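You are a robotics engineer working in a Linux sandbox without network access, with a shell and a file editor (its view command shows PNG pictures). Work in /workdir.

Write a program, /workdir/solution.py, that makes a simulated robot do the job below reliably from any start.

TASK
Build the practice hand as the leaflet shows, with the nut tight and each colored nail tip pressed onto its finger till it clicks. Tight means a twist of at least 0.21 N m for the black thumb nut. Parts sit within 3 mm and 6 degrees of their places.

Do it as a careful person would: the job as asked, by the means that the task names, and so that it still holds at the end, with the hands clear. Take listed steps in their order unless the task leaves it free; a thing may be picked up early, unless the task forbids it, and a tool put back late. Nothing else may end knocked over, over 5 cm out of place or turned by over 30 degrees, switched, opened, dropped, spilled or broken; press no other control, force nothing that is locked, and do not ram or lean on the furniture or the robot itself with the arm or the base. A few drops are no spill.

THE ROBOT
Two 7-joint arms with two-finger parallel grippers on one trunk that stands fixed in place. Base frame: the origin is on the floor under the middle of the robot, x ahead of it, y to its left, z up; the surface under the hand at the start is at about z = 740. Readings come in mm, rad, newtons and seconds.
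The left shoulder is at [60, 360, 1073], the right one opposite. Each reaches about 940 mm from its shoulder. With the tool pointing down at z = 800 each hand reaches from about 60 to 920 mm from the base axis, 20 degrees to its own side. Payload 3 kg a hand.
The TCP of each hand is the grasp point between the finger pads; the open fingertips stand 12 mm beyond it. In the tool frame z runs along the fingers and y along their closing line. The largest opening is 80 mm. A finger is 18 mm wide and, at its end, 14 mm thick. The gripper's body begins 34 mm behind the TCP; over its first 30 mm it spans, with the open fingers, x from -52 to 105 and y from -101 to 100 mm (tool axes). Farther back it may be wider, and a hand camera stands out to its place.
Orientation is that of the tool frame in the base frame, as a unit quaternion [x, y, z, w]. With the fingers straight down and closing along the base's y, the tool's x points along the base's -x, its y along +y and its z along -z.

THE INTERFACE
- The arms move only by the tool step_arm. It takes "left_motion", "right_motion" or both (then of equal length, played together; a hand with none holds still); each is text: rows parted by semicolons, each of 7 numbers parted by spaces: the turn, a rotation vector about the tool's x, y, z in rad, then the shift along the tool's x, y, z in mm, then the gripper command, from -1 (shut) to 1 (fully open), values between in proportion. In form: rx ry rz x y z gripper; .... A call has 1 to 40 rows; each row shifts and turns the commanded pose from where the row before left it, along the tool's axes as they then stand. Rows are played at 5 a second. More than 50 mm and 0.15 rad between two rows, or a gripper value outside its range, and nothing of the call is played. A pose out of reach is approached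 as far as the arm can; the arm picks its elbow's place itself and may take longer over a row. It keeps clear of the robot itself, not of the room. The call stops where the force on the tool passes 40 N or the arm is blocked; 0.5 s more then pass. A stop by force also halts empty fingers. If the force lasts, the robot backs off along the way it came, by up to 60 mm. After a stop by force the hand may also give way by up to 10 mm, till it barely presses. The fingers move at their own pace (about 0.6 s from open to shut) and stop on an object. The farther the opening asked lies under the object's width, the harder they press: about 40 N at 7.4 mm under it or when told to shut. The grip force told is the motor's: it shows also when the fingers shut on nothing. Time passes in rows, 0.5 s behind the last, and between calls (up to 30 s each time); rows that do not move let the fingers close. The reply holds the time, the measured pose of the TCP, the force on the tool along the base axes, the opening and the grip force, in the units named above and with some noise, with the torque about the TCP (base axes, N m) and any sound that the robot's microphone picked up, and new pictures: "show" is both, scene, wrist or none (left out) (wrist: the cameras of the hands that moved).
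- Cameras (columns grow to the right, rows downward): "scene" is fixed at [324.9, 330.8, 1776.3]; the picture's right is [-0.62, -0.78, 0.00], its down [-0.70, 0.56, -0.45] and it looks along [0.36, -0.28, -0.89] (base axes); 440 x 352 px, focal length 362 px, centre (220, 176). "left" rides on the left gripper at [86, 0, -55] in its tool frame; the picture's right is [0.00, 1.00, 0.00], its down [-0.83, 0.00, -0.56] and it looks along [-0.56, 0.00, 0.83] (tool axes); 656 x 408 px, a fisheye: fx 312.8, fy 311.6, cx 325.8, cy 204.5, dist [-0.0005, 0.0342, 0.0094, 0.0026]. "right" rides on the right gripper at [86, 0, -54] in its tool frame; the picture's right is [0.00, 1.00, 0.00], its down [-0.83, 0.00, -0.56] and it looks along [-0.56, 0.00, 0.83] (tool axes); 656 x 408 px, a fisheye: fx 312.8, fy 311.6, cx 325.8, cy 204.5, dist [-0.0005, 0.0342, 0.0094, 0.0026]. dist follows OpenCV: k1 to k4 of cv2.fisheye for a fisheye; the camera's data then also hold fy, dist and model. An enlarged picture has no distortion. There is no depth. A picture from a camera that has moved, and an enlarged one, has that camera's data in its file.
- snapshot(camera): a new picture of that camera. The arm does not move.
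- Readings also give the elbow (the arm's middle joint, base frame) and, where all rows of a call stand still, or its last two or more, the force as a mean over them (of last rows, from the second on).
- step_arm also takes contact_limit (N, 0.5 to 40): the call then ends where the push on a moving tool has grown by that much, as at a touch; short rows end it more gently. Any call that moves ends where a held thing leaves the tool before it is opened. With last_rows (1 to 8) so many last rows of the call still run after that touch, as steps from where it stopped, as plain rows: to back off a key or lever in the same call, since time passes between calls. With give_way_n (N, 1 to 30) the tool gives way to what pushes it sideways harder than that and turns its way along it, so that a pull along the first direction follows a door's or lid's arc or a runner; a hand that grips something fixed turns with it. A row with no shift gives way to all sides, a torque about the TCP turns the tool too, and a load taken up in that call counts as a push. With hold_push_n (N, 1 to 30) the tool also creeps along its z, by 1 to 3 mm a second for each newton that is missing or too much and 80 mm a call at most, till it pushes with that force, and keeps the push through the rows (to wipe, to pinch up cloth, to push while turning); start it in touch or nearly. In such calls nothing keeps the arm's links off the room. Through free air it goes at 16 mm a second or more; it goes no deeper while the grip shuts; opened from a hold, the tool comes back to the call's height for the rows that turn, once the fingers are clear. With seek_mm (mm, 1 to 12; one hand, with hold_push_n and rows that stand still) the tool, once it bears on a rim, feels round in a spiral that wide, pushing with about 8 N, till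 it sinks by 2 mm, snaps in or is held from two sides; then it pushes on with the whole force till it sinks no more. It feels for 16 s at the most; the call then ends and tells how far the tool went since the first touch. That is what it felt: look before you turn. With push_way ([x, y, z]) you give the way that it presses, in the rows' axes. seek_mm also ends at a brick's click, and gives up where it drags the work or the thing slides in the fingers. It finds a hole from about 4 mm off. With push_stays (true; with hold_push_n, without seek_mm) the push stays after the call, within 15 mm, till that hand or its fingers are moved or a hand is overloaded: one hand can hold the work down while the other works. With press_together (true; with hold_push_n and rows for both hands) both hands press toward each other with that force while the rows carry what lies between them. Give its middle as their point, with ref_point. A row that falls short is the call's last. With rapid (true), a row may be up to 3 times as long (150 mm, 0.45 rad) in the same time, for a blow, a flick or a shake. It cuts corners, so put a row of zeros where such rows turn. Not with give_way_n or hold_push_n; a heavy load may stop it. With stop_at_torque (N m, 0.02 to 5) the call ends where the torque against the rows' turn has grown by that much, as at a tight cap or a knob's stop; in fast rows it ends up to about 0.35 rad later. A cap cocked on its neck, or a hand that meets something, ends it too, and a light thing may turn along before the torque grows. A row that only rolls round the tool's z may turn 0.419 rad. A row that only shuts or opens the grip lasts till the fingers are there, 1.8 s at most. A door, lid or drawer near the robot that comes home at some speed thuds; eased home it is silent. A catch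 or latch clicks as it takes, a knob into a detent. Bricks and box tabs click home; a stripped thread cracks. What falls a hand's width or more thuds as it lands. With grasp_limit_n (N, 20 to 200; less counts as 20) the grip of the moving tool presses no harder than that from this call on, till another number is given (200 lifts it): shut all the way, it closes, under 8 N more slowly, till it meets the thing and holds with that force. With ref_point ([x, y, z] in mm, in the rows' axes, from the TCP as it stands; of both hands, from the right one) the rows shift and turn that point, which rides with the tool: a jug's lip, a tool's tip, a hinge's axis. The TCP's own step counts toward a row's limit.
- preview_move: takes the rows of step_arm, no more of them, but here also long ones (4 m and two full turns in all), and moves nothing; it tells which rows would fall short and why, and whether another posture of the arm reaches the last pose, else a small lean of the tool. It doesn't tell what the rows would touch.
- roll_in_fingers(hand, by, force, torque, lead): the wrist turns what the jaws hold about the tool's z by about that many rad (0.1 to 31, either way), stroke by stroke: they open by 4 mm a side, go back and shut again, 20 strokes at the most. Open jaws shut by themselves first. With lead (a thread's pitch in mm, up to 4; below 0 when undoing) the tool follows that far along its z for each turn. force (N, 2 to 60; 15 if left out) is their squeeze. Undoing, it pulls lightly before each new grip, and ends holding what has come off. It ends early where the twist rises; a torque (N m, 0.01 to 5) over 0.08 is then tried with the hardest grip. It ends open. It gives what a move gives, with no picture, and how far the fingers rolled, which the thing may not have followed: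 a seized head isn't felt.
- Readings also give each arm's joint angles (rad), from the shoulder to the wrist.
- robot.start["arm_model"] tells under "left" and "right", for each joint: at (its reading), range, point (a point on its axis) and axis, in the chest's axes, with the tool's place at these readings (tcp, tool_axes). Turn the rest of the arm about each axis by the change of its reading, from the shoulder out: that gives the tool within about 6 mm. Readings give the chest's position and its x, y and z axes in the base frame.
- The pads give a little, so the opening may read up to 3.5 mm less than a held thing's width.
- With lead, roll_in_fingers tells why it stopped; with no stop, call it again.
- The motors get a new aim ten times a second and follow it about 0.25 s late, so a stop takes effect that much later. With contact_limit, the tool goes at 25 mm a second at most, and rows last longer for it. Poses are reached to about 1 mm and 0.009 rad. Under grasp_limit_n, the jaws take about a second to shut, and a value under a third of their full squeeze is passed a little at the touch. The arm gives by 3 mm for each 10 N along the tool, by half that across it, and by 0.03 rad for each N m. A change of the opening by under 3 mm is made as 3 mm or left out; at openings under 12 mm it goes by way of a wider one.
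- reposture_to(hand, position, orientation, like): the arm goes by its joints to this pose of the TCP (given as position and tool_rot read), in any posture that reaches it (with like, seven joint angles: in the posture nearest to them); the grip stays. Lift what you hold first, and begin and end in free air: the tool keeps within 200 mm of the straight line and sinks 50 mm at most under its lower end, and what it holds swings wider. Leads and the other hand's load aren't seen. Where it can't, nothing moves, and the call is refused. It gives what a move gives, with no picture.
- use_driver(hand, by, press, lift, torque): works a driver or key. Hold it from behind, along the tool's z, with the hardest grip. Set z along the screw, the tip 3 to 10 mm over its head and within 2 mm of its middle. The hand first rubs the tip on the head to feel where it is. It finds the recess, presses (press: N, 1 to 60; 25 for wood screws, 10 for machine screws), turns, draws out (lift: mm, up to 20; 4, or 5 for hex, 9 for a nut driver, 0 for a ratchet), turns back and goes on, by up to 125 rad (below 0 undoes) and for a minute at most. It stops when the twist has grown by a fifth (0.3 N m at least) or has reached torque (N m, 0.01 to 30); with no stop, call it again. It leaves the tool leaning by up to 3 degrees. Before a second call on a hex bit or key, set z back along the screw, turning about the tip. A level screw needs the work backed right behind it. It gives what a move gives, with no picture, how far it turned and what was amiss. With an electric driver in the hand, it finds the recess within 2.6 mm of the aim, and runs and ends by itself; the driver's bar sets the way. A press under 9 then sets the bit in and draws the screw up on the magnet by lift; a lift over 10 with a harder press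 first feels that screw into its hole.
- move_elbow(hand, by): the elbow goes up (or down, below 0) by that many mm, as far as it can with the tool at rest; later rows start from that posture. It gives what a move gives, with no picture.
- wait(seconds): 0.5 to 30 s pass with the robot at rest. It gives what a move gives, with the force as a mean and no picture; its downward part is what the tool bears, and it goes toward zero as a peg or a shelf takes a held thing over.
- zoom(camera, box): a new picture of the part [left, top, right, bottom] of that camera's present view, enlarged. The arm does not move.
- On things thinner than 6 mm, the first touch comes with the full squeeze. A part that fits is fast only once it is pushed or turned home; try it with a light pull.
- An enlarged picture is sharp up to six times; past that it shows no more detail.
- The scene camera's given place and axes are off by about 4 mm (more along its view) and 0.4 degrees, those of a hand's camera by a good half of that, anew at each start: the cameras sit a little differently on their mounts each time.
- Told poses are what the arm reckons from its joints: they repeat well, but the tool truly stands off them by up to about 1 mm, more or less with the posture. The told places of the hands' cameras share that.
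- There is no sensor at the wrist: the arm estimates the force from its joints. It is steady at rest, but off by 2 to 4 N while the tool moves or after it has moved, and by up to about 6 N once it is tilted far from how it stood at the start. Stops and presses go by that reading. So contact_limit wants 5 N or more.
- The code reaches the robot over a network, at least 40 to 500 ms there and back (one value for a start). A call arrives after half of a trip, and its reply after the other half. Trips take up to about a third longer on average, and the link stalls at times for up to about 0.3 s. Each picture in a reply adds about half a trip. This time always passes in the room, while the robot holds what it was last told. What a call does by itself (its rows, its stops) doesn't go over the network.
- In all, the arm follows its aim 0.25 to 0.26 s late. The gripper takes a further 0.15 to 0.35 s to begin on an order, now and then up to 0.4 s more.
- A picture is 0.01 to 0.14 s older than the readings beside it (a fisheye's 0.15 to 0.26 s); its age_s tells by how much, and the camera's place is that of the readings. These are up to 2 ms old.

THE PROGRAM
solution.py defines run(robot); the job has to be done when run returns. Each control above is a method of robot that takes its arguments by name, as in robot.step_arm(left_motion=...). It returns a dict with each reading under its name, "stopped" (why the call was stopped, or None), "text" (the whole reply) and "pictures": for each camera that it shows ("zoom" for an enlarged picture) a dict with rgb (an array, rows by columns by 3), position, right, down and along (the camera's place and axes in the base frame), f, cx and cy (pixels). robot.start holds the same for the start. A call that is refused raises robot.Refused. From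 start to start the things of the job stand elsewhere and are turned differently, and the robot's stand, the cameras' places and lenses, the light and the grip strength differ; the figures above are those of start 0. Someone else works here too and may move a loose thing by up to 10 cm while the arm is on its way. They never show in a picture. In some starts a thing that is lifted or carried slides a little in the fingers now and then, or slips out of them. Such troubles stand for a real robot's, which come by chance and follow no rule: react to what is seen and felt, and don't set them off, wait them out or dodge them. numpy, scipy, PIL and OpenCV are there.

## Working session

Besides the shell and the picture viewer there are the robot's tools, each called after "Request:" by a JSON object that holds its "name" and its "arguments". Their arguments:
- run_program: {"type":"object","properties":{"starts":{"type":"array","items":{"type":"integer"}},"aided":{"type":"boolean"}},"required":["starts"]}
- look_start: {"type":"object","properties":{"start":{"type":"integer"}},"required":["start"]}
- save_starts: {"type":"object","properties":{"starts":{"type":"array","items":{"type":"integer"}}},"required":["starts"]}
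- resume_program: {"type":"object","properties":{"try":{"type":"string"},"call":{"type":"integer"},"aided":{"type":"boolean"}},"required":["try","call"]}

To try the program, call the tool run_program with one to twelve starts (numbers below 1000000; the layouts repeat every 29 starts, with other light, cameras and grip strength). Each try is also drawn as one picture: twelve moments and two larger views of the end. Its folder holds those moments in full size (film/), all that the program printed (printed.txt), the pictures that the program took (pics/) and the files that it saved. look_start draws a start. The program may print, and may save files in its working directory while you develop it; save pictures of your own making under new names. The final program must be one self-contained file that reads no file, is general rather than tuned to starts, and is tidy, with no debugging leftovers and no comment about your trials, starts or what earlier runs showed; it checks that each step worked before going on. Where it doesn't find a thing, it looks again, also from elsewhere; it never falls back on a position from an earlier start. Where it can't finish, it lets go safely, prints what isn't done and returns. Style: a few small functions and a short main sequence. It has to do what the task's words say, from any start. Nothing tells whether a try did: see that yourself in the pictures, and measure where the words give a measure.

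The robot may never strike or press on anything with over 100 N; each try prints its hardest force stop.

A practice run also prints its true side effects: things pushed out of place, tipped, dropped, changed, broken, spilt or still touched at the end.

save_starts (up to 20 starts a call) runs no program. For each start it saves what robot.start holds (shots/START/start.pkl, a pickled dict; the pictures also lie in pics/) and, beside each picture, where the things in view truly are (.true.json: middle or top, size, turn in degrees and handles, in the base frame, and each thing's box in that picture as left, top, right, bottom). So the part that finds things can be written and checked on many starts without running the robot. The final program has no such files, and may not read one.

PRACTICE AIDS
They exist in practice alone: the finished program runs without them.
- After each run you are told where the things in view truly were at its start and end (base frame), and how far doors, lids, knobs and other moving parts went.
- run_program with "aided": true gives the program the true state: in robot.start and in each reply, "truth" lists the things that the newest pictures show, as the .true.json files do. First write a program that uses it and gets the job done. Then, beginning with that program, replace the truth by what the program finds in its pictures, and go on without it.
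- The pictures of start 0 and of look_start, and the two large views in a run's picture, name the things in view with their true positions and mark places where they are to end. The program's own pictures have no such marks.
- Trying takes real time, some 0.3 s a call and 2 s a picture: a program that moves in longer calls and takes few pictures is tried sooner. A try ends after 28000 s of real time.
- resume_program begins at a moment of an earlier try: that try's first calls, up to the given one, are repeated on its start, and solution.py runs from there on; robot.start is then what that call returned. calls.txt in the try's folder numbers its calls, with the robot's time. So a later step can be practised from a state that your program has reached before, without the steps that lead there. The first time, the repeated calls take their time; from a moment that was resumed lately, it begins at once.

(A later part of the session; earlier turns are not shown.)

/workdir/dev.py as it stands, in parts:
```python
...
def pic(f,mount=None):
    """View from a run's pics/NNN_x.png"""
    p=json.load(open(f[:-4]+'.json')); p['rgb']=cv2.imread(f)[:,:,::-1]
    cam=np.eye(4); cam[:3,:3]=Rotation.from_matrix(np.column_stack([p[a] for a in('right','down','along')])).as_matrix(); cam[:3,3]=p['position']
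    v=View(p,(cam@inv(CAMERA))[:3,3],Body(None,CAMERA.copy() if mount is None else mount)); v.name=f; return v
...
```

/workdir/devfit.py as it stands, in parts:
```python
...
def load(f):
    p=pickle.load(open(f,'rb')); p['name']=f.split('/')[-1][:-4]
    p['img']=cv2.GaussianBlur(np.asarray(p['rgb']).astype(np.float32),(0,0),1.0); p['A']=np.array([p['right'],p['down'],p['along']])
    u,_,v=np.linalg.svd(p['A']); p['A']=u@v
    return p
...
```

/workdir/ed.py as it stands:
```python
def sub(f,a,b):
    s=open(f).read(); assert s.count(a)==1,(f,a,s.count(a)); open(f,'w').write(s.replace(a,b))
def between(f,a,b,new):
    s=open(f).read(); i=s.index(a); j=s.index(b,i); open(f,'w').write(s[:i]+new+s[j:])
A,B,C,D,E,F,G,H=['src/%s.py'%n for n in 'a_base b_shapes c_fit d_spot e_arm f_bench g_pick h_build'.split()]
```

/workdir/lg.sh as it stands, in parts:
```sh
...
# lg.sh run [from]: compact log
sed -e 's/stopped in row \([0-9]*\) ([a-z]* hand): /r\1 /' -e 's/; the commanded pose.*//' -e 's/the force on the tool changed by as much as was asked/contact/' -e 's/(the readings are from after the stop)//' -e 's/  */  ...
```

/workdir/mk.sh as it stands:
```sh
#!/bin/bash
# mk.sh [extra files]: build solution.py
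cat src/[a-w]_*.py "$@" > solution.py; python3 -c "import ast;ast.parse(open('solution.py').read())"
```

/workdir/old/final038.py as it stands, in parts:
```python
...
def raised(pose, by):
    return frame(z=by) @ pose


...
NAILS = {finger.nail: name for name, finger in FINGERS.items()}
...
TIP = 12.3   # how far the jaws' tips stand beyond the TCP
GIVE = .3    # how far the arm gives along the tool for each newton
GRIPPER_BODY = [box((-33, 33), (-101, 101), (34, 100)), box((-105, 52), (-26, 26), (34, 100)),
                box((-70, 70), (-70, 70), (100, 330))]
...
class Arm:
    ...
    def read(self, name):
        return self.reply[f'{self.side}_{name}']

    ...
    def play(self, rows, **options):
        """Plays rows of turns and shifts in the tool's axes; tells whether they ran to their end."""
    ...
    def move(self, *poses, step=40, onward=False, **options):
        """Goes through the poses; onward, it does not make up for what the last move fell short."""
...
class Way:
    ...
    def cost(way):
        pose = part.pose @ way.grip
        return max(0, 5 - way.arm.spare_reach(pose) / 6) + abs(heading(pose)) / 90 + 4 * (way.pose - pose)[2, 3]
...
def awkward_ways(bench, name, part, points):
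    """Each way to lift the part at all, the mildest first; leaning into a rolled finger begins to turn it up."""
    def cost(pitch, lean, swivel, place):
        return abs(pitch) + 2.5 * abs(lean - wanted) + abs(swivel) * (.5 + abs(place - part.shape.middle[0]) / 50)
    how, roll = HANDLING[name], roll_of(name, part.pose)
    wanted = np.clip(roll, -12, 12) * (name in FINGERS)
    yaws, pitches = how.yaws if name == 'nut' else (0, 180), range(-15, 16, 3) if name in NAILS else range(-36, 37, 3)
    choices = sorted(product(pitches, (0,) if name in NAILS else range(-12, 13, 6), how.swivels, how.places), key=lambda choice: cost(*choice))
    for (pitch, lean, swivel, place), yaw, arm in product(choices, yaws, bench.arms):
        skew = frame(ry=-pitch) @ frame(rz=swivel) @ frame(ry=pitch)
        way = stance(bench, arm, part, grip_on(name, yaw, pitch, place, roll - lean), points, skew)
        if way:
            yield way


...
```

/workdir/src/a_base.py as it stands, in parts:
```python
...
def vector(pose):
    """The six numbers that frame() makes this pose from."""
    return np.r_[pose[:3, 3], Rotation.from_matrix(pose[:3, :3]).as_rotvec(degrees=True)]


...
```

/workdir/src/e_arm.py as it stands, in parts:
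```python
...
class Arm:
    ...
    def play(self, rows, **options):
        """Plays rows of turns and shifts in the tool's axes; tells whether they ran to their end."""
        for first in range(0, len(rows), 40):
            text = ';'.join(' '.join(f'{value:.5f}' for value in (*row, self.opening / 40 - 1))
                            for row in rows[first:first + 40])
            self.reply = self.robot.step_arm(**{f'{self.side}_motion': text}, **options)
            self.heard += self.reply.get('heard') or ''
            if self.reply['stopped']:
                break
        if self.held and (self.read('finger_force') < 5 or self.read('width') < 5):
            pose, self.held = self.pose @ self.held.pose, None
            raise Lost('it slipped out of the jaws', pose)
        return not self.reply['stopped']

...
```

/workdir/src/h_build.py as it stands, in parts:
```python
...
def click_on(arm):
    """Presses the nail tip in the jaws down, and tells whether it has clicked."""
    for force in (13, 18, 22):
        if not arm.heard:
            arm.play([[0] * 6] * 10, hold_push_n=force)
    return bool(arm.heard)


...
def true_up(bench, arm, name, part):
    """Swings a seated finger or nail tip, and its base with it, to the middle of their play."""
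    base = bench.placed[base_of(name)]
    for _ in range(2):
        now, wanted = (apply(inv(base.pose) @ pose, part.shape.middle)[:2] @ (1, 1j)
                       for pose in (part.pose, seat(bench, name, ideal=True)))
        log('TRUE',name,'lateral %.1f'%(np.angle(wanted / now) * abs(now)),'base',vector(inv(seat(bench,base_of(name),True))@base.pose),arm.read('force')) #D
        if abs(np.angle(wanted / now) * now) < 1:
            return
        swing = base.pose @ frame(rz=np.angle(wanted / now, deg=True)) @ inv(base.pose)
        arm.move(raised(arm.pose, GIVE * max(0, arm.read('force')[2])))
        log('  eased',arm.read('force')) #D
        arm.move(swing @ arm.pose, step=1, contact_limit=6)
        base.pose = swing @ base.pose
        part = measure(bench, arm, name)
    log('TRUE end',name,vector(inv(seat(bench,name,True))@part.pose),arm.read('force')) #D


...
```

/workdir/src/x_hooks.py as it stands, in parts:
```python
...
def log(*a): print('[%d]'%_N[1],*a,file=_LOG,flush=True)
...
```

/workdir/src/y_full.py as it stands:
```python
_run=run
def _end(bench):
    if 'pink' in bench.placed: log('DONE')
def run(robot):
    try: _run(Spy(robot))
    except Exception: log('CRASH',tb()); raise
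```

View /workdir/v/m.png

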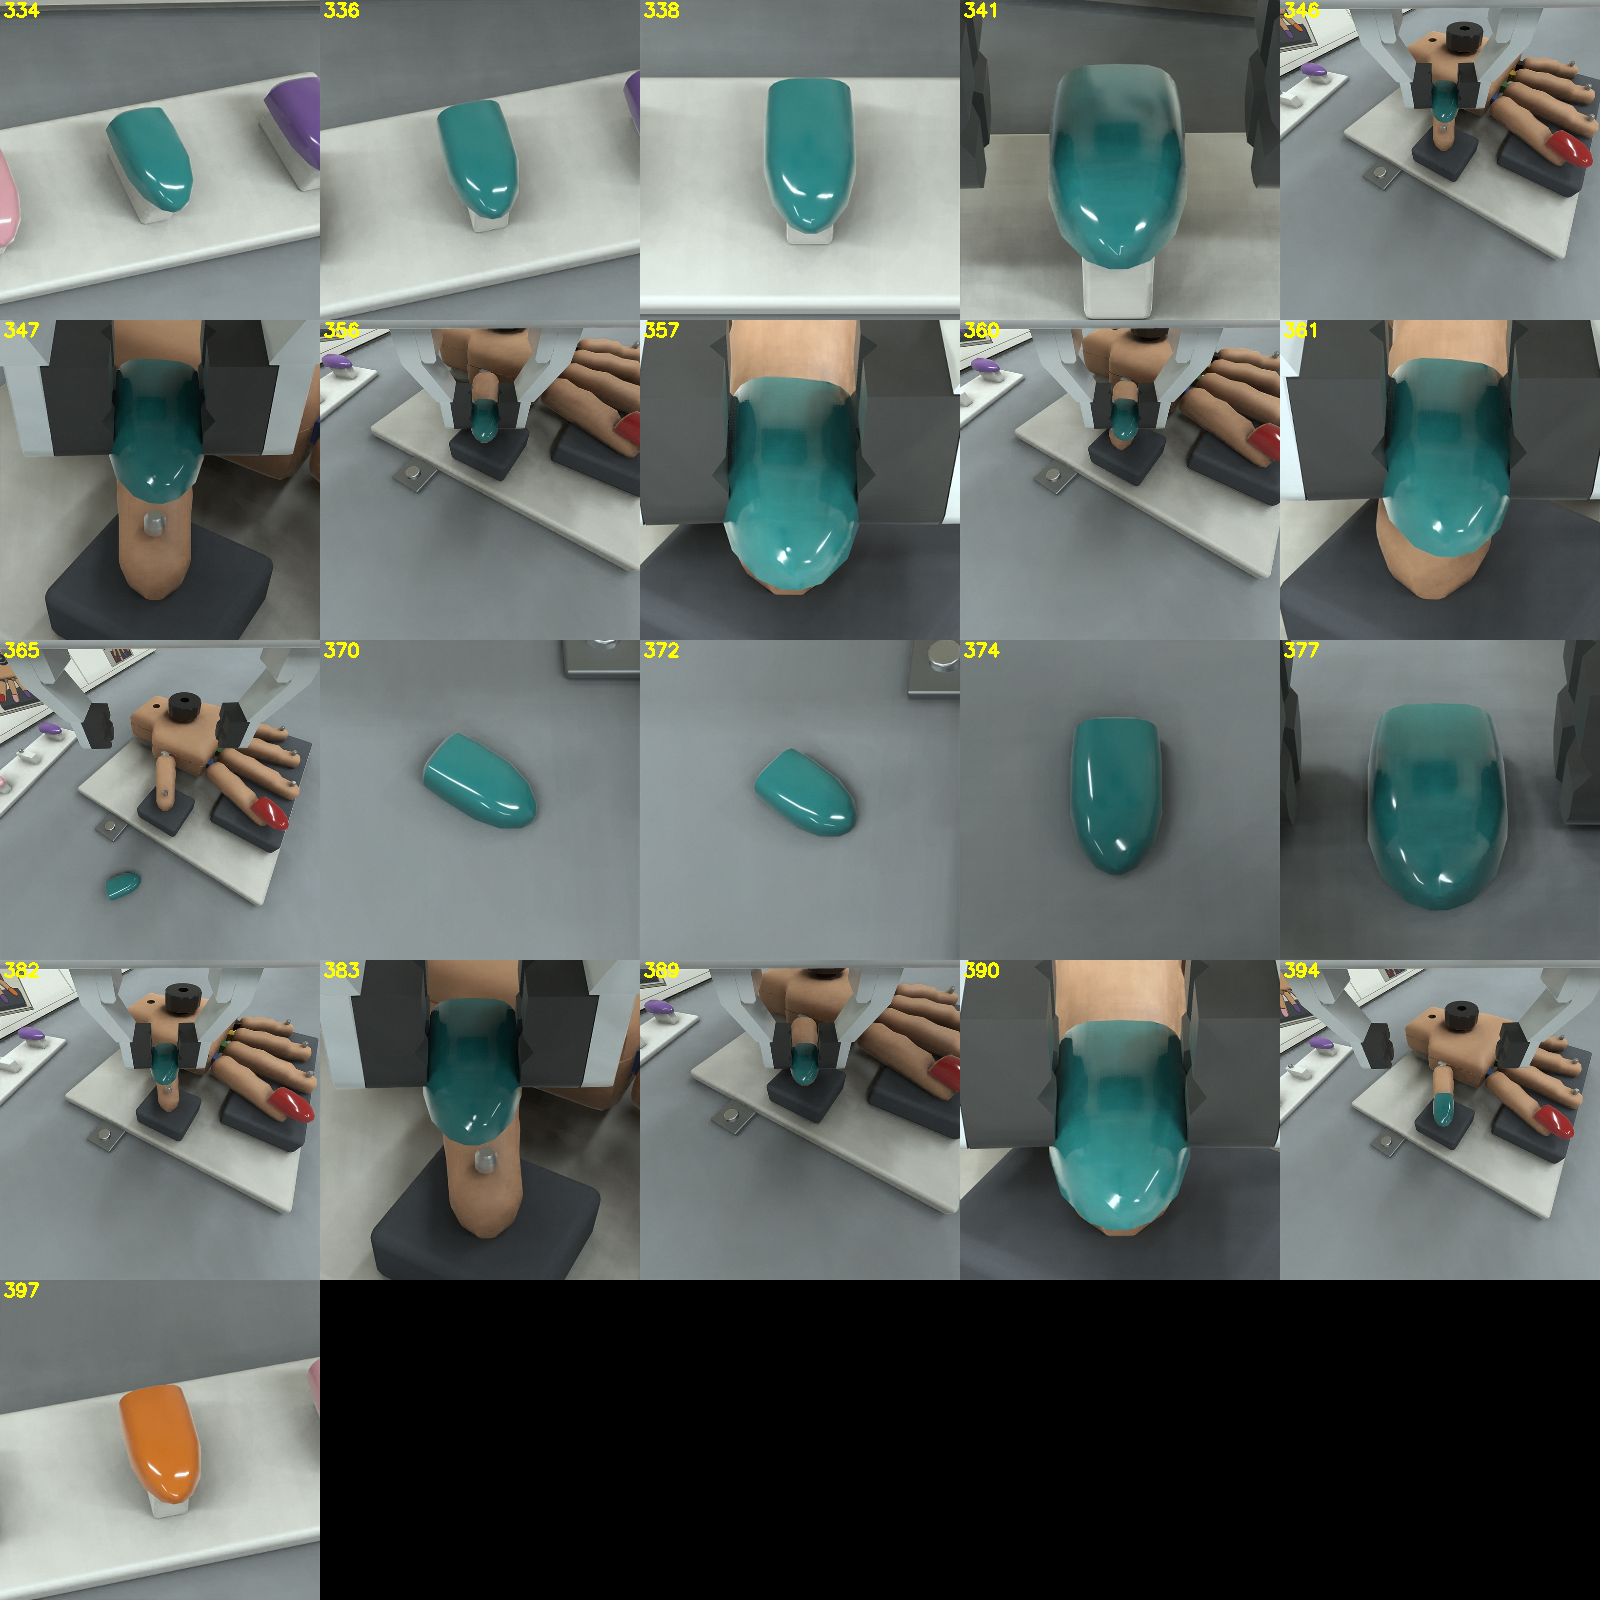

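```bash
cd /workdir; for d in runs/036_* runs/037_*; do grep -B1 -A1 -H "eased" $d/log.txt | grep -v "^--" | sed 's/runs\///; s/\/log.txt.//; s/base \[[^]]*\]//; s/step_arm//; s/stopped in row//' | cut -c1-170; done
```

```text
036_start20[108] TRUE thumb lateral 1.5  [-1.9, -0.7, 1.5]
036_start20[109]   eased [-1.6, -0.3, 1.5]
036_start20[110]      right {'contact_limit': 6} t 231.9 [719.5, 77.7, 780.7] F [2.4, 1.2, 3.9] w 17.8 STOP None {}
036_start20[132] TRUE little lateral 1.1  [1.3, -0.4, 3.3]
036_start20[133]   eased [1.5, -0.3, 2.4]
036_start20[134]      right {'contact_limit': 6} t 278.8 [673.6, -32.8, 780.4] F [0.5, -0.3, 2.4] w 15.2 STOP None {}
036_start20[336] TRUE orange lateral -1.8  [-6.1, 0.8, 17.6]
036_start20[337]   eased [-1.9, -1.7, 8.1]
036_start20[338]      left {'contact_limit': 6} t 878.4 [646.3, -45.7, 790.6] F [-1.2, -3.0, 8.7] w 14.3 STOP None {}
036_start22[273] TRUE teal lateral 1.8  [-5.6, 3.8, 16.8]
036_start22[274]   eased [-1.2, 2.2, 7.0]
036_start22[275]      left {'contact_limit': 6} t 831.7 [658.5, 145.7, 791.2] F [-1.3, 2.8, 7.0] w 14.3 STOP None {}
036_start22[302] TRUE orange lateral -2.2  [-4.2, 1.3, 12.5]
036_start22[303]   eased [-1.3, 0.1, 5.9]
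036_start22[304]      left {'contact_limit': 6} t 891.7 [596.4, 3.7, 791.4] F [-2.1, -1.7, 6.5] w 14.3 STOP None {}
036_start22[332] TRUE purple lateral -2.0  [-4.1, 1.2, 17.7]
036_start22[333]   eased [0.1, -1.4, 7.6]
036_start22[334]      left {'contact_limit': 6} t 954.3 [578.7, 36.5, 791.7] F [-0.8, -2.0, 8.1] w 13.9 STOP None {}
036_start22[361] TRUE pink lateral -1.4  [-8.2, 4.5, 18.1]
036_start22[362]   eased [-5.1, 0.6, 6.0]
036_start22[363]      left {'contact_limit': 6} t 1014.4 [572.0, 77.6, 791.3] F [-4.1, -1.0, 5.8] w 14.3 STOP None {}
036_start24[103] TRUE thumb lateral 1.3  [1.1, 0.4, 4.2]
036_start24[104]   eased [1.6, 1.3, 3.4]
036_start24[105]      right {'contact_limit': 6} t 249.3 [668.5, 127.8, 779.4] F [3.1, 2.2, 3.1] w 18.0 STOP None {}
036_start24[303] TRUE orange lateral -3.5  [-5.2, 1.4, 17.7]
036_start24[304]   eased [-0.6, -1.7, 6.1]
036_start24[305]      left {'contact_limit': 6} t 871.1 [597.3, 4.4, 790.9] F [0.3, -1.4, 5.2] w 14.7 STOP None {}
036_start24[332] TRUE purple lateral -2.0  [-5.8, 1.4, 17.8]
036_start24[333]   eased [-1.0, -0.9, 5.0]
036_start24[334]      left {'contact_limit': 6} t 928.8 [578.6, 37.6, 789.4] F [0.0, -1.1, 5.3] w 13.8 STOP None {}
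036_start24[362] TRUE pink lateral -2.2  [-6.2, 3.9, 19.2]
036_start24[363]   eased [0.4, -0.8, 5.4]
036_start24[364]      left {'contact_limit': 6} t 987.0 [571.0, 78.8, 790.4] F [-1.3, -1.3, 6.0] w 14.7 STOP None {}
036_start43[108] TRUE thumb lateral 1.2  [0.9, -0.6, 5.0]
036_start43[109]   eased [0.7, -1.3, 5.2]
036_start43[110]      right {'contact_limit': 6} t 239.6 [668.5, 127.7, 780.0] F [2.4, -0.1, 3.3] w 17.8 STOP None {}
036_start43[450] TRUE orange lateral -2.3  [-3.1, 1.5, 11.6]
036_start43[451]   eased [0.0, -0.4, 4.5]
036_start43[452]      left {'contact_limit': 6} t 1105.1 [598.5, 3.2, 792.8] F [0.6, -0.6, 5.1] w 13.9 STOP None {}
036_start43[722] TRUE purple lateral -2.2  [-4.2, -1.0, 11.1]
036_start43[723]   eased [-2.3, -0.4, 4.9]
036_start43[724]      left {'contact_limit': 6} t 1634.4 [578.4, 36.5, 792.9] F [-1.7, -2.3, 4.5] w 13.9 STOP None {}
036_start43[751] TRUE pink lateral -2.4  [-7.3, 3.6, 17.3]
036_start43[752]   eased [-2.1, 0.8, 6.3]
036_start43[753]      left {'contact_limit': 6} t 1686.0 [572.6, 78.2, 792.0] F [-3.0, 0.0, 7.2] w 14.2 STOP None {}
036_start48[102] TRUE little lateral -1.2  [-3.2, -0.6, 4.1]
036_start48[103]   eased [-2.5, -0.2, 2.5]
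036_start48[104]      right {'contact_limit': 6} t 224.2 [624.1, -82.2, 780.5] F [-0.8, -0.4, 2.4] w 15.3 STOP None {}
036_start48[127] TRUE ring lateral -2.0  [-3.0, 0.6, 4.2]
036_start48[128]   eased [-2.1, 0.6, 2.5]
036_start48[129]      right {'contact_limit': 6} t 271.3 [581.9, -61.5, 781.7] F [-0.7, -1.3, 1.9] w 13.9 STOP None {}
036_start48[229] TRUE red lateral -1.2  [-7.3, 4.1, 17.8]
036_start48[230]   eased [-2.0, 1.5, 4.6]
036_start48[231]      left {'contact_limit': 6} t 654.5 [584.3, 14.7, 790.8] F [-3.7, 0.0, 5.9] w 14.2 STOP None {}
036_start48[283] TRUE orange lateral -2.6  [-4.7, 3.4, 12.5]
036_start48[284]   eased [-1.2, -1.7, 6.5]
036_start48[285]      left {'contact_limit': 6} t 745.1 [596.9, -97.0, 791.1] F [-1.1, 0.0, 8.4] w 14.4 STOP None {}
036_start48[335] TRUE pink lateral -2.3  [-6.5, 4.2, 14.7]
036_start48[336]   eased [-0.6, -0.3, 3.6]
036_start48[337]      left {'contact_limit': 6} t 838.1 [570.8, -22.1, 792.3] F [-0.2, -0.1, 3.9] w 13.9 STOP None {}
036_start62[161] TRUE thumb lateral 1.7  [-1.9, -0.7, 1.7]
036_start62[162]   eased [-1.8, -0.5, 1.8]
036_start62[163]      right {'contact_limit': 6} t 369.4 [669.4, 28.6, 780.9] F [-2.0, 0.1, 1.5] w 17.8 STOP None {}
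036_start62[356] TRUE teal lateral 1.8  [-8.6, 3.3, 19.6]
036_start62[357]   eased [-1.6, 1.3, 3.9]
036_start62[358]      left {'contact_limit': 6} t 931.8 [657.4, 47.2, 789.5] F [-0.1, 0.2, 4.8] w 13.7 STOP None {}
036_start62[385] TRUE orange lateral -1.3  [-2.0, -1.1, 8.5]
036_start62[386]   eased [-2.0, -0.6, 7.0]
036_start62[387]      left {'contact_limit': 6} t 981.1 [597.0, -96.1, 792.2] F [-0.3, -1.8, 6.4] w 14.0 STOP None {}
036_start62[414] TRUE purple lateral -1.7  [-3.3, 1.8, 13.7]
036_start62[415]   eased [-0.3, -1.9, 5.8]
036_start62[416]      left {'contact_limit': 6} t 1029.7 [577.9, -61.8, 791.2] F [0.3, -0.5, 5.5] w 13.9 STOP None {}
036_start62[442] TRUE pink lateral -1.7  [-6.2, 3.0, 12.5]
036_start62[443]   eased [-2.5, -0.8, 3.6]
036_start62[444]      left {'contact_limit': 6} t 1076.7 [571.7, -21.8, 792.7] F [-1.4, -0.7, 3.3] w 13.9 STOP None {}
036_start63[223] TRUE red lateral -1.0  [-9.7, 6.5, 17.4]
036_start63[224]   eased [-7.5, 4.2, 7.6]
036_start63[225]      left {'contact_limit': 6} t 661.1 [583.6, 15.5, 791.8] F [-8.5, 3.3, 7.9] w 14.3 STOP None {}
036_start63[252] TRUE teal lateral 2.0  [-6.3, 2.7, 13.1]
036_start63[253]   eased [-1.9, 1.1, 6.5]
036_start63[254]      left {'contact_limit': 6} t 705.5 [657.6, 48.1, 791.1] F [-0.7, 2.0, 7.1] w 14.7 STOP None {}
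036_start63[316] TRUE orange lateral 1.1  [-3.6, 0.4, 12.4]
036_start63[317]   eased [-2.9, 0.0, 6.2]
036_start63[318]      left {'contact_limit': 6} t 828.0 [595.7, -95.5, 791.1] F [-3.2, 0.4, 7.1] w 14.3 STOP None {}
036_start63[320] TRUE orange lateral 1.2  [-3.2, 0.4, 7.1]
036_start63[321]   eased [-2.1, -0.6, 3.4]
036_start63[322]      left {'contact_limit': 6} t 831.1 [596.1, -96.8, 791.1] F [-3.4, 0.9, 3.6] w 14.3 STOP None {}
036_start63[374] TRUE pink lateral -1.7  [-6.6, 2.4, 12.8]
036_start63[375]   eased [-3.6, 0.9, 6.4]
036_start63[376]      left {'contact_limit': 6} t 925.0 [571.2, -22.2, 791.4] F [-1.3, -0.1, 4.1] w 14.3 STOP None {}
036_start64[126] TRUE thumb lateral 1.2  [1.7, -2.5, 1.6]
036_start64[127]   eased [1.8, -2.4, 1.7]
036_start64[128]      right {'contact_limit': 6} t 274.8 [669.1, 77.8, 780.3] F [2.1, -1.4, 2.2] w 18.0 STOP None {}
036_start64[197] TRUE middle lateral 1.0  [0.1, -2.5, 4.4]
036_start64[198]   eased [1.1, -0.6, 3.2]
036_start64[199]      right {'contact_limit': 6} t 415.6 [575.4, 27.3, 779.5] F [1.2, -0.7, 2.7] w 14.4 STOP None {}
036_start64[299] TRUE teal lateral 1.1  [-4.8, 2.7, 16.6]
036_start64[300]   eased [-1.8, 2.4, 7.1]
036_start64[301]      left {'contact_limit': 6} t 786.7 [657.0, 97.2, 790.1] F [-0.9, 3.1, 7.4] w 13.9 STOP None {}
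036_start64[328] TRUE orange lateral -1.8  [0.6, 0.4, 0.6]
036_start64[329]   eased [0.9, 0.2, -0.5]
036_start64[330]      left {'contact_limit': 6} t 837.9 [595.6, -46.7, 789.2] F [-2.6, -0.2, -0.6] w 13.9 STOP None {}
036_start64[383] TRUE pink lateral -2.1  [-1.3, 1.3, 11.8]
036_start64[384]   eased [0.2, 0.0, 5.5]
036_start64[385]      left {'contact_limit': 6} t 935.2 [570.5, 28.0, 791.3] F [0.7, -1.6, 6.1] w 14.4 STOP None {}
037_start100[82] TRUE thumb lateral 1.3  [-1.8, -0.4, 4.0]
037_start100[83]   eased [-1.1, 0.3, 1.2]
037_start100[84]      right {'contact_limit': 6} t 198.4 [669.3, 129.7, 781.4] F [-0.5, -0.6, 1.2] w 17.9 STOP None {}
037_start100[106] TRUE little lateral 1.2  [-2.0, -2.4, 4.8]
037_start100[107]   eased [-1.4, -1.6, 1.0]
037_start100[108]      right {'contact_limit': 6} t 246.0 [624.8, 18.2, 781.3] F [-1.2, -2.4, 1.0] w 15.2 STOP None {}
037_start100[252] TRUE red lateral 1.1  [-8.0, 3.5, 18.1]
037_start100[253]   eased [-2.3, 2.0, 4.8]
037_start100[254]      left {'contact_limit': 6} t 733.3 [585.5, 116.1, 791.3] F [-1.1, 3.0, 5.1] w 14.4 STOP None {}
037_start100[281] TRUE teal lateral 1.0  [-3.5, 2.6, 13.8]
037_start100[282]   eased [-0.4, 2.6, 5.5]
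037_start100[283]      left {'contact_limit': 6} t 783.0 [658.0, 147.4, 792.1] F [0.4, 2.4, 6.8] w 14.0 STOP None {}
037_start101[298] TRUE teal lateral 1.3  [-6.7, 6.5, 18.5]
037_start101[299]   eased [0.1, 3.8, 5.8]
037_start101[300]      left {'contact_limit': 6} t 770.2 [656.6, 146.7, 790.4] F [-1.2, 3.8, 6.5] w 14.4 STOP None {}
037_start101[360] TRUE orange lateral -1.2  [-4.1, 1.6, 10.7]
037_start101[361]   eased [-1.6, 0.8, 7.1]
037_start101[362]      left {'contact_limit': 6} t 889.0 [597.6, 3.5, 791.3] F [-1.8, 0.9, 6.9] w 14.2 STOP None {}
037_start102[135] TRUE thumb lateral 1.2  [0.8, -2.1, 3.5]
037_start102[136]   eased [1.3, -1.8, 2.2]
037_start102[137]      right {'contact_limit': 6} t 299.1 [668.7, 29.5, 780.8] F [3.0, 0.1, 1.6] w 17.9 STOP None {}
037_start102[195] TRUE ring lateral -1.2  [2.6, 0.9, 3.0]
037_start102[196]   eased [2.5, 1.1, 3.1]
037_start102[197]      left {'contact_limit': 6} t 415.7 [580.6, -61.9, 780.9] F [0.2, -0.8, 4.0] w 13.8 STOP None {}
037_start102[348] TRUE teal lateral 1.4  [-4.4, 5.4, 18.7]
037_start102[349]   eased [2.0, 2.4, 8.2]
037_start102[350]      left {'contact_limit': 6} t 905.4 [657.8, 46.6, 790.9] F [2.6, 2.2, 8.7] w 14.6 STOP None {}
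037_start102[429] TRUE orange lateral -2.3  [-2.8, -0.6, 17.7]
037_start102[430]   eased [0.9, -2.3, 6.3]
037_start102[431]      left {'contact_limit': 6} t 1073.8 [595.8, -96.3, 789.1] F [2.3, -1.4, 7.1] w 13.8 STOP None {}
037_start103[310] TRUE orange lateral -1.3  [-3.0, 1.9, 12.8]
037_start103[311]   eased [0.4, -0.1, 5.3]
037_start103[312]      left {'contact_limit': 6} t 820.1 [597.1, -96.5, 790.8] F [-0.6, -0.7, 5.8] w 14.5 STOP None {}
037_start103[389] TRUE purple lateral -2.3  [-5.7, 3.9, 16.8]
037_start103[390]   eased [-2.2, 0.3, 7.9]
037_start103[391]      left {'contact_limit': 6} t 981.4 [578.2, -62.7, 792.1] F [-1.2, -1.2, 7.6] w 13.9 STOP None {}
037_start103[418] TRUE pink lateral -1.4  [-3.8, 2.3, 13.8]
037_start103[419]   eased [-1.3, -0.2, 7.4]
037_start103[420]      left {'contact_limit': 6} t 1030.9 [571.3, -22.7, 790.9] F [-0.2, -2.2, 6.2] w 13.9 STOP None {}
037_start104[124] TRUE ring lateral -1.2  [-1.7, -1.8, 2.9]
037_start104[125]   eased [-1.6, -2.6, 1.4]
037_start104[126]      right {'contact_limit': 6} t 264.9 [532.2, -11.5, 781.6] F [-1.6, -1.1, -0.2] w 14.3 STOP None {}
037_start104[149] TRUE middle lateral -2.1  [-2.2, -2.7, 5.2]
037_start104[150]   eased [-2.6, -1.7, 4.2]
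037_start104[151]      right {'contact_limit': 6} t 318.3 [526.5, 28.1, 781.2] F [-3.2, -1.5, 3.5] w 14.1 STOP None {}
037_start104[245] TRUE red lateral -1.7  [-1.6, 1.7, 14.7]
037_start104[246]   eased [-1.3, 1.1, 9.7]
037_start104[247]      left {'contact_limit': 6} t 687.5 [534.3, 65.2, 790.6] F [-2.5, -1.8, 10.0] w 13.9 STOP None {}
037_start104[367] TRUE orange lateral -3.3  [-1.9, 1.0, 4.0]
037_start104[368]   eased [-0.9, 0.2, 1.2]
037_start104[369]      left {'contact_limit': 6} t 900.5 [547.2, -46.5, 791.9] F [-2.1, -0.4, 1.6] w 14.1 STOP None {}
037_start104[416] TRUE purple lateral -1.9  [-2.7, 3.1, 20.6]
037_start104[417]   eased [0.1, -1.1, 4.6]
037_start104[418]      left {'contact_limit': 6} t 988.1 [527.9, -12.2, 791.5] F [0.1, -1.2, 6.2] w 13.9 STOP None {}
037_start104[527] TRUE pink lateral -1.1  [-10.8, 2.8, 15.8]
037_start104[528]   eased [-8.2, 1.2, 7.6]
037_start104[529]      left {'contact_limit': 6} t 1199.0 [521.5, 27.3, 793.3] F [-6.8, -0.8, 7.0] w 13.4 STOP None {}
037_start105[75] TRUE index lateral -1.2  [-3.3, -0.6, 5.3]
037_start105[76]   eased [-2.9, -0.2, 4.6]
037_start105[77]      right {'contact_limit': 6} t 175.5 [619.7, 152.3, 780.8] F [-2.3, -0.2, 2.2] w 16.6 STOP None {}
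037_start105[158] TRUE ring lateral -2.4  [-1.4, 0.8, 3.3]
037_start105[159]   eased [-2.3, 1.3, 1.6]
037_start105[160]      right {'contact_limit': 6} t 353.1 [580.1, 88.6, 780.3] F [-1.2, 0.5, 0.5] w 13.7 STOP None {}
037_start105[312] TRUE red lateral -1.7  [-5.3, 3.0, 17.2]
037_start105[313]   eased [-0.5, 1.0, 5.0]
037_start105[314]      left {'contact_limit': 6} t 846.5 [583.3, 166.4, 791.8] F [-0.7, 0.7, 5.1] w 14.0 STOP None {}
037_start105[354] TRUE teal lateral 1.1  [-2.8, 2.1, 17.7]
037_start105[355]   eased [1.6, 0.8, 6.6]
037_start105[356]      left {'contact_limit': 6} t 926.6 [657.2, 196.9, 791.8] F [2.0, 0.9, 5.6] w 14.0 STOP None {}
037_start105[384] TRUE orange lateral -2.5  [1.5, 0.4, 2.8]
037_start105[385]   eased [1.3, 0.3, 2.9]
037_start105[386]      left {'contact_limit': 6} t 983.0 [597.3, 53.6, 791.7] F [1.6, 0.3, 2.1] w 14.4 STOP None {}
037_start106[80] TRUE thumb lateral 1.4  [-0.3, -1.1, 4.0]
037_start106[81]   eased [0.7, -1.4, 3.5]
037_start106[82]      right {'contact_limit': 6} t 217.8 [668.3, 29.0, 780.6] F [0.7, 0.3, 3.2] w 17.8 STOP None {}
037_start106[126] TRUE ring lateral -1.5  [0.1, -1.8, 5.2]
037_start106[127]   eased [0.7, -1.4, 3.3]
037_start106[128]      right {'contact_limit': 6} t 323.2 [581.4, -59.5, 782.0] F [0.6, -1.2, 3.1] w 13.4 STOP None {}
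037_start106[265] TRUE red lateral -1.1  [-9.4, 4.1, 18.7]
037_start106[266]   eased [-2.5, 1.8, 6.2]
037_start106[267]      left {'contact_limit': 6} t 829.9 [585.0, 15.5, 792.1] F [-3.9, 1.5, 7.2] w 14.3 STOP None {}
037_start106[319] TRUE teal lateral 1.4  [-5.0, 7.1, 18.1]
037_start106[320]   eased [0.6, 3.5, 7.2]
037_start106[321]      left {'contact_limit': 6} t 939.5 [658.3, 47.5, 792.6] F [0.4, 4.2, 7.5] w 14.1 STOP None {}
037_start106[349] TRUE orange lateral -2.5  [-2.1, 1.2, 18.2]
037_start106[350]   eased [1.4, -1.2, 8.4]
037_start106[351]      left {'contact_limit': 6} t 1004.1 [599.0, -95.3, 791.4] F [0.4, -1.4, 7.6] w 14.4 STOP None {}
037_start106[423] TRUE pink lateral -1.6  [-6.5, 4.2, 18.7]
037_start106[424]   eased [-0.6, 0.0, 6.0]
037_start106[425]      left {'contact_limit': 6} t 1171.7 [572.1, -21.8, 793.7] F [-1.1, 0.3, 6.4] w 13.6 STOP None {}
037_start107[132] TRUE little lateral 1.6  [-0.8, -1.9, 2.3]
037_start107[133]   eased [-0.8, -1.9, 2.4]
037_start107[134]      right {'contact_limit': 6} t 280.6 [673.6, -32.4, 780.6] F [-1.6, 0.8, 1.3] w 15.1 STOP None {}
037_start107[310] TRUE teal lateral 3.3  [-7.0, 5.8, 17.4]
037_start107[311]   eased [-1.4, 3.4, 6.0]
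037_start107[312]      left {'contact_limit': 6} t 836.4 [706.8, 97.8, 789.2] F [-0.1, 2.4, 5.8] w 13.7 STOP None {}
037_start107[364] TRUE orange lateral -3.1  [-7.9, 2.3, 12.5]
037_start107[365]   eased [-3.2, -0.2, 3.2]
037_start107[366]      left {'contact_limit': 6} t 943.3 [645.6, -46.5, 791.4] F [-2.6, -0.3, 5.7] w 14.3 STOP None {}
037_start108[99] TRUE thumb lateral 1.6  [-0.2, 0.3, 2.3]
037_start108[100]   eased [-0.3, 0.8, 0.8]
037_start108[101]      right {'contact_limit': 6} t 249.7 [670.6, 75.0, 781.4] F [0.2, 1.3, 0.7] w 17.8 STOP None {}
037_start108[147] TRUE ring lateral -1.4  [0.2, -2.3, 5.5]
037_start108[148]   eased [0.7, -1.8, 3.9]
037_start108[149]      right {'contact_limit': 6} t 357.0 [582.1, -11.7, 780.6] F [1.4, -1.5, 4.5] w 14.1 STOP None {}
037_start108[356] TRUE orange lateral -1.6  [-2.4, 1.0, 12.0]
037_start108[357]   eased [-0.9, -0.2, 7.9]
037_start108[358]      left {'contact_limit': 6} t 995.7 [597.1, -46.9, 790.8] F [0.3, -1.0, 7.6] w 14.4 STOP None {}
037_start108[385] TRUE purple lateral -1.9  [-5.3, 2.2, 19.0]
037_start108[386]   eased [-0.5, -1.4, 6.9]
037_start108[387]      left {'contact_limit': 6} t 1053.7 [579.0, -12.8, 789.4] F [0.0, -1.2, 6.0] w 13.3 STOP None {}
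037_start108[413] TRUE pink lateral -1.5  [-2.5, 2.5, 14.4]
037_start108[414]   eased [0.9, 1.0, 5.7]
037_start108[415]      left {'contact_limit': 6} t 1108.0 [571.5, 27.1, 791.6] F [0.5, 0.0, 6.2] w 14.1 STOP None {}
037_start109[301] TRUE teal lateral 2.4  [-6.5, 5.8, 17.2]
037_start109[302]   eased [-3.1, 5.5, 7.6]
037_start109[303]      left {'contact_limit': 6} t 830.2 [657.6, 148.6, 790.9] F [-2.0, 3.2, 7.6] w 14.4 STOP None {}
037_start109[382] TRUE purple lateral -2.2  [-4.5, 3.2, 18.4]
037_start109[383]   eased [0.4, 1.2, 7.5]
037_start109[384]      left {'contact_limit': 6} t 992.9 [578.5, 38.0, 791.5] F [0.1, 0.2, 7.7] w 14.4 STOP None {}
037_start109[452] TRUE pink lateral -1.1  [-6.0, 3.1, 17.7]
037_start109[453]   eased [-0.9, 0.3, 7.2]
037_start109[454]      left {'contact_limit': 6} t 1120.1 [571.0, 78.3, 790.1] F [-2.4, -0.7, 8.3] w 13.7 STOP None {}
```

```bash
cd /workdir; cat > t35.py <<'EOF'
from dev import *
for n in (341,346,347,356,357,360,361,365,377,382,383,389,390,394):
    f='runs/038_start76/pics/%03d_zoom.png'%n; v=pic(f); j=json.load(open(f[:-4]+'.json'))
    print(n,vector(v.gripper),{k:x for k,x in j.items() if k not in('position','right','down','along','f','cx','cy')})
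EOF
python3 t35.py; ls runs/038_start76/pics | sed -n '195,225p' | tr '\n' ' '
```

```text
341 [835.83 221.57 773.71   0.3    0.03  12.75] {'age_s': 0.217}
346 [657.04 197.14 817.84  -0.1   -0.38 -57.9 ] {'age_s': 0.222}
347 [657.09 197.16 817.95  -0.1   -0.39 -57.87] {'age_s': 0.224}
356 [659.54 197.31 789.72   1.13   0.56 -58.46] {'age_s': 0.236}
357 [659.53 197.32 789.7    1.14   0.57 -58.47] {'age_s': 0.241}
360 [658.84 196.67 795.06   0.98   0.46 -56.56] {'age_s': 0.217}
361 [658.71 196.57 794.94   0.97   0.48 -56.56] {'age_s': 0.222}
365 [657.96 195.24 844.92   1.02   0.39 -56.59] {'age_s': 0.217}
377 [653.25 268.47 754.83   0.32   0.22  53.71] {'age_s': 0.211}
382 [659.03 199.11 818.92  -0.22  -0.62 -60.28] {'age_s': 0.232}
383 [659.06 199.03 818.93  -0.22  -0.62 -60.25] {'age_s': 0.23}
389 [657.45 196.46 792.18   0.85  -0.45 -58.27] {'age_s': 0.233}
390 [657.55 196.45 792.19   0.85  -0.46 -58.28] {'age_s': 0.215}
394 [656.03 196.61 835.33   0.8    0.17 -58.27] {'age_s': 0.243}
325_zoom.json 325_zoom.png 327_left.json 327_left.png 328_right.json 328_right.png 331_left.json 331_left.png 333_left.json 333_left.png 334_zoom.json 334_zoom.png 336_zoom.json 336_zoom.png 338_zoom.json 338_zoom.png 341_zoom.json 341_zoom.png 346_zoom.json 346_zoom.png 347_zoom.json 347_zoom.png 356_zoom.json 356_zoom.png 357_zoom.json 357_zoom.png 360_zoom.json 360_zoom.png 361_zoom.json 361_zoom.png 365_zoom.json 
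```

```bash
cd /workdir; cat > solution.py <<'EOF'
def run(robot):
    def show(tag, r):
        print(tag, r['time_s'], r['left_position'], r['left_force'], r['left_width'], r.get('heard'), r.get('stopped'))
    show('start', robot.start)
    still = ';'.join(['0 0 0 0 0 0 -1'] * 10)
    show('22 N', robot.step_arm(left_motion=still, hold_push_n=22))
    show('wait', robot.wait(seconds=6))
    for k in range(7):
        show('up 1', robot.step_arm(left_motion='0 0 0 0 0 -1 -1;0 0 0 0 0 0 -1;0 0 0 0 0 0 -1'))
EOF
```

```text
(no output)
```

Request:
{"name": "resume_program", "arguments": {"try": "038_start76", "call": 310}}

```text
start 76: the program ran to its end; ended at 816 s after 9 calls; force stops 1, the hardest at 40 N; side effects: whand nail thumb is still touched; picture: runs/039_start76/film.png
truly, at the start (base frame, mm): practice hand palm middle [771.0, 622.0, 749.0], turned -86.0 degrees; practice hand cover middle [601.0, 359.0, 746.0], turned -123.0 degrees; practice thumb middle [548.0, -40.0, 749.0], turned 156.0 degrees; practice index finger middle [747.0, -219.0, 749.0], turned -37.0 degrees; practice middle finger middle [540.0, -327.0, 749.0], turned 36.0 degrees; practice ring finger middle [713.0, -57.0, 749.0], turned 108.0 degrees; practice little finger middle [433.0, 20.0, 749.0], turned -105.0 degrees; black thumb nut middle [876.0, 520.0, 748.0], turned -64.0 degrees; teal nail tip middle [834.0, 221.0, 762.0], turned -77.0 degrees; red nail tip middle [804.0, 353.0, 762.0], turned -77.0 degrees; pink nail tip middle [824.0, 265.0, 762.0], turned -77.0 degrees; purple nail tip middle [844.0, 177.0, 762.0], turned -77.0 degrees; orange nail tip middle [814.0, 309.0, 762.0], turned -77.0 degrees
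truly, at the end (base frame, mm): practice hand palm middle [695.0, 110.0, 771.0], turned -90.0 degrees; practice hand cover middle [695.0, 110.0, 786.0], turned -89.0 degrees; practice thumb middle [673.0, 168.0, 776.0], turned -150.0 degrees; practice index finger middle [623.0, 153.0, 775.0], turned -113.0 degrees; practice middle finger middle [615.0, 124.0, 775.0], turned -96.0 degrees; practice ring finger middle [619.0, 95.0, 775.0], turned -80.0 degrees; practice little finger middle [629.0, 67.0, 775.0], turned -63.0 degrees; black thumb nut middle [691.0, 110.0, 801.0], turned -117.0 degrees; teal nail tip middle [657.0, 200.0, 785.0], turned -149.0 degrees; red nail tip middle [582.0, 168.0, 782.0], turned -113.0 degrees; pink nail tip middle [824.0, 265.0, 762.0], turned -77.0 degrees; purple nail tip middle [844.0, 178.0, 762.0], turned -76.0 degrees; orange nail tip middle [814.0, 309.0, 762.0], turned -77.0 degrees; nail tip holder middle [825.0, 266.0, 751.0], turned -77.0 degrees; leaflet middle [1000.0, 59.0, 873.0], turned -88.0 degrees
start 800.1 [659.9, 196.5, 791.6] [-3.2, 3.0, 17.1] 13.8 None None
22 N 802.7 [659.5, 196.9, 790.3] [-2.0, 3.6, 20.0] 13.8 snap None
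wait 807.3 [659.1, 196.9, 790.2] [-0.7, 1.2, 1.4] 13.8 None stopped (left hand): the force on the tool passed its limit at 40 N (the readings are from after the stop); the commanded pose is now the measured one
up 1 808.5 [659.5, 197.1, 790.3] [-1.2, 0.4, -0.2] 13.8 None None
up 1 809.7 [659.3, 197.1, 790.7] [0.1, 0.4, -2.1] 13.8 None None
up 1 810.9 [659.3, 196.9, 791.6] [-0.4, 2.8, -3.8] 13.8 None None
up 1 812.1 [659.9, 196.9, 792.3] [-0.8, 0.6, -4.3] 13.8 None None
up 1 813.3 [659.7, 197.0, 792.8] [0.2, 0.1, -5.2] 13.8 None None
up 1 814.6 [659.5, 197.3, 793.1] [1.0, -0.5, -8.7] 13.8 None None
up 1 815.8 [659.6, 197.3, 793.2] [-0.5, 2.3, -9.1] 13.8 None None
```

```bash
cd /workdir; cp old/final038.py solution.py; diff -rq src old/src038; cat > e8.py <<'EOF'
from ed import *
sub(H,'''    """Presses the nail tip in the jaws down, and tells whether it has clicked."""
    for force in (13, 18, 22):
        if not arm.heard:
            arm.play([[0] * 6] * 10, hold_push_n=force)
    return bool(arm.heard)
''','''    """Presses the nail tip in the jaws down and eases off again; tells whether it has clicked."""
    for force in (13, 18, 22):
        if not arm.heard:
            arm.play([[0] * 6] * 10, hold_push_n=force)
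    arm.play([[0] * 6] * 8, hold_push_n=6)
    return bool(arm.heard)
''')
sub(H,"""        arm.move(raised(arm.pose, GIVE * max(0, arm.read('force')[2])))
        log('  eased',arm.read('force')) #D
""","")
sub(E,"""GIVE = .3    # how far the arm gives along the tool for each newton
""","")
sub(G,"""    choices = sorted(product(pitches, (0,) if name in NAILS else range(-12, 13, 6), how.swivels, how.places), key=lambda choice: cost(*choice))
""","""    leans = (0,) if name in NAILS else range(-12, 13, 6)
    choices = sorted(product(pitches, leans, how.swivels, how.places), key=lambda choice: cost(*choice))
""")
EOF
python3 e8.py; grep -n GIVE src/*.py; grep -n -A22 "^def click_on" src/h_build.py | head -12; grep -n -A16 "^def true_up" src/h_build.py
./mk.sh src/x_hooks.py src/y_full.py
```

```text
53:def click_on(arm):
54-    """Presses the nail tip in the jaws down and eases off again; tells whether it has clicked."""
55-    for force in (13, 18, 22):
56-        if not arm.heard:
57-            arm.play([[0] * 6] * 10, hold_push_n=force)
58-    arm.play([[0] * 6] * 8, hold_push_n=6)
59-    return bool(arm.heard)
60-
61-
62-def lower(bench, arm, name):
63-    """Lowers the part in the jaws onto its pins or into its slot, and tells how it sits there."""
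64-    how = HANDLING[name]
85:def true_up(bench, arm, name, part):
86-    """Swings a seated finger or nail tip, and its base with it, to the middle of their play."""
87-    base = bench.placed[base_of(name)]
88-    for _ in range(2):
89-        now, wanted = (apply(inv(base.pose) @ pose, part.shape.middle)[:2] @ (1, 1j)
90-                       for pose in (part.pose, seat(bench, name, ideal=True)))
91-        log('TRUE',name,'lateral %.1f'%(np.angle(wanted / now) * abs(now)),'base',vector(inv(seat(bench,base_of(name),True))@base.pose),arm.read('force')) #D
92-        if abs(np.angle(wanted / now) * now) < 1:
93-            return
94-        swing = base.pose @ frame(rz=np.angle(wanted / now, deg=True)) @ inv(base.pose)
95-        arm.move(swing @ arm.pose, step=1, contact_limit=6)
96-        base.pose = swing @ base.pose
97-        part = measure(bench, arm, name)
98-    log('TRUE end',name,vector(inv(seat(bench,name,True))@part.pose),arm.read('force')) #D
99-
100-
101-def twist(arm, by, torque):
```

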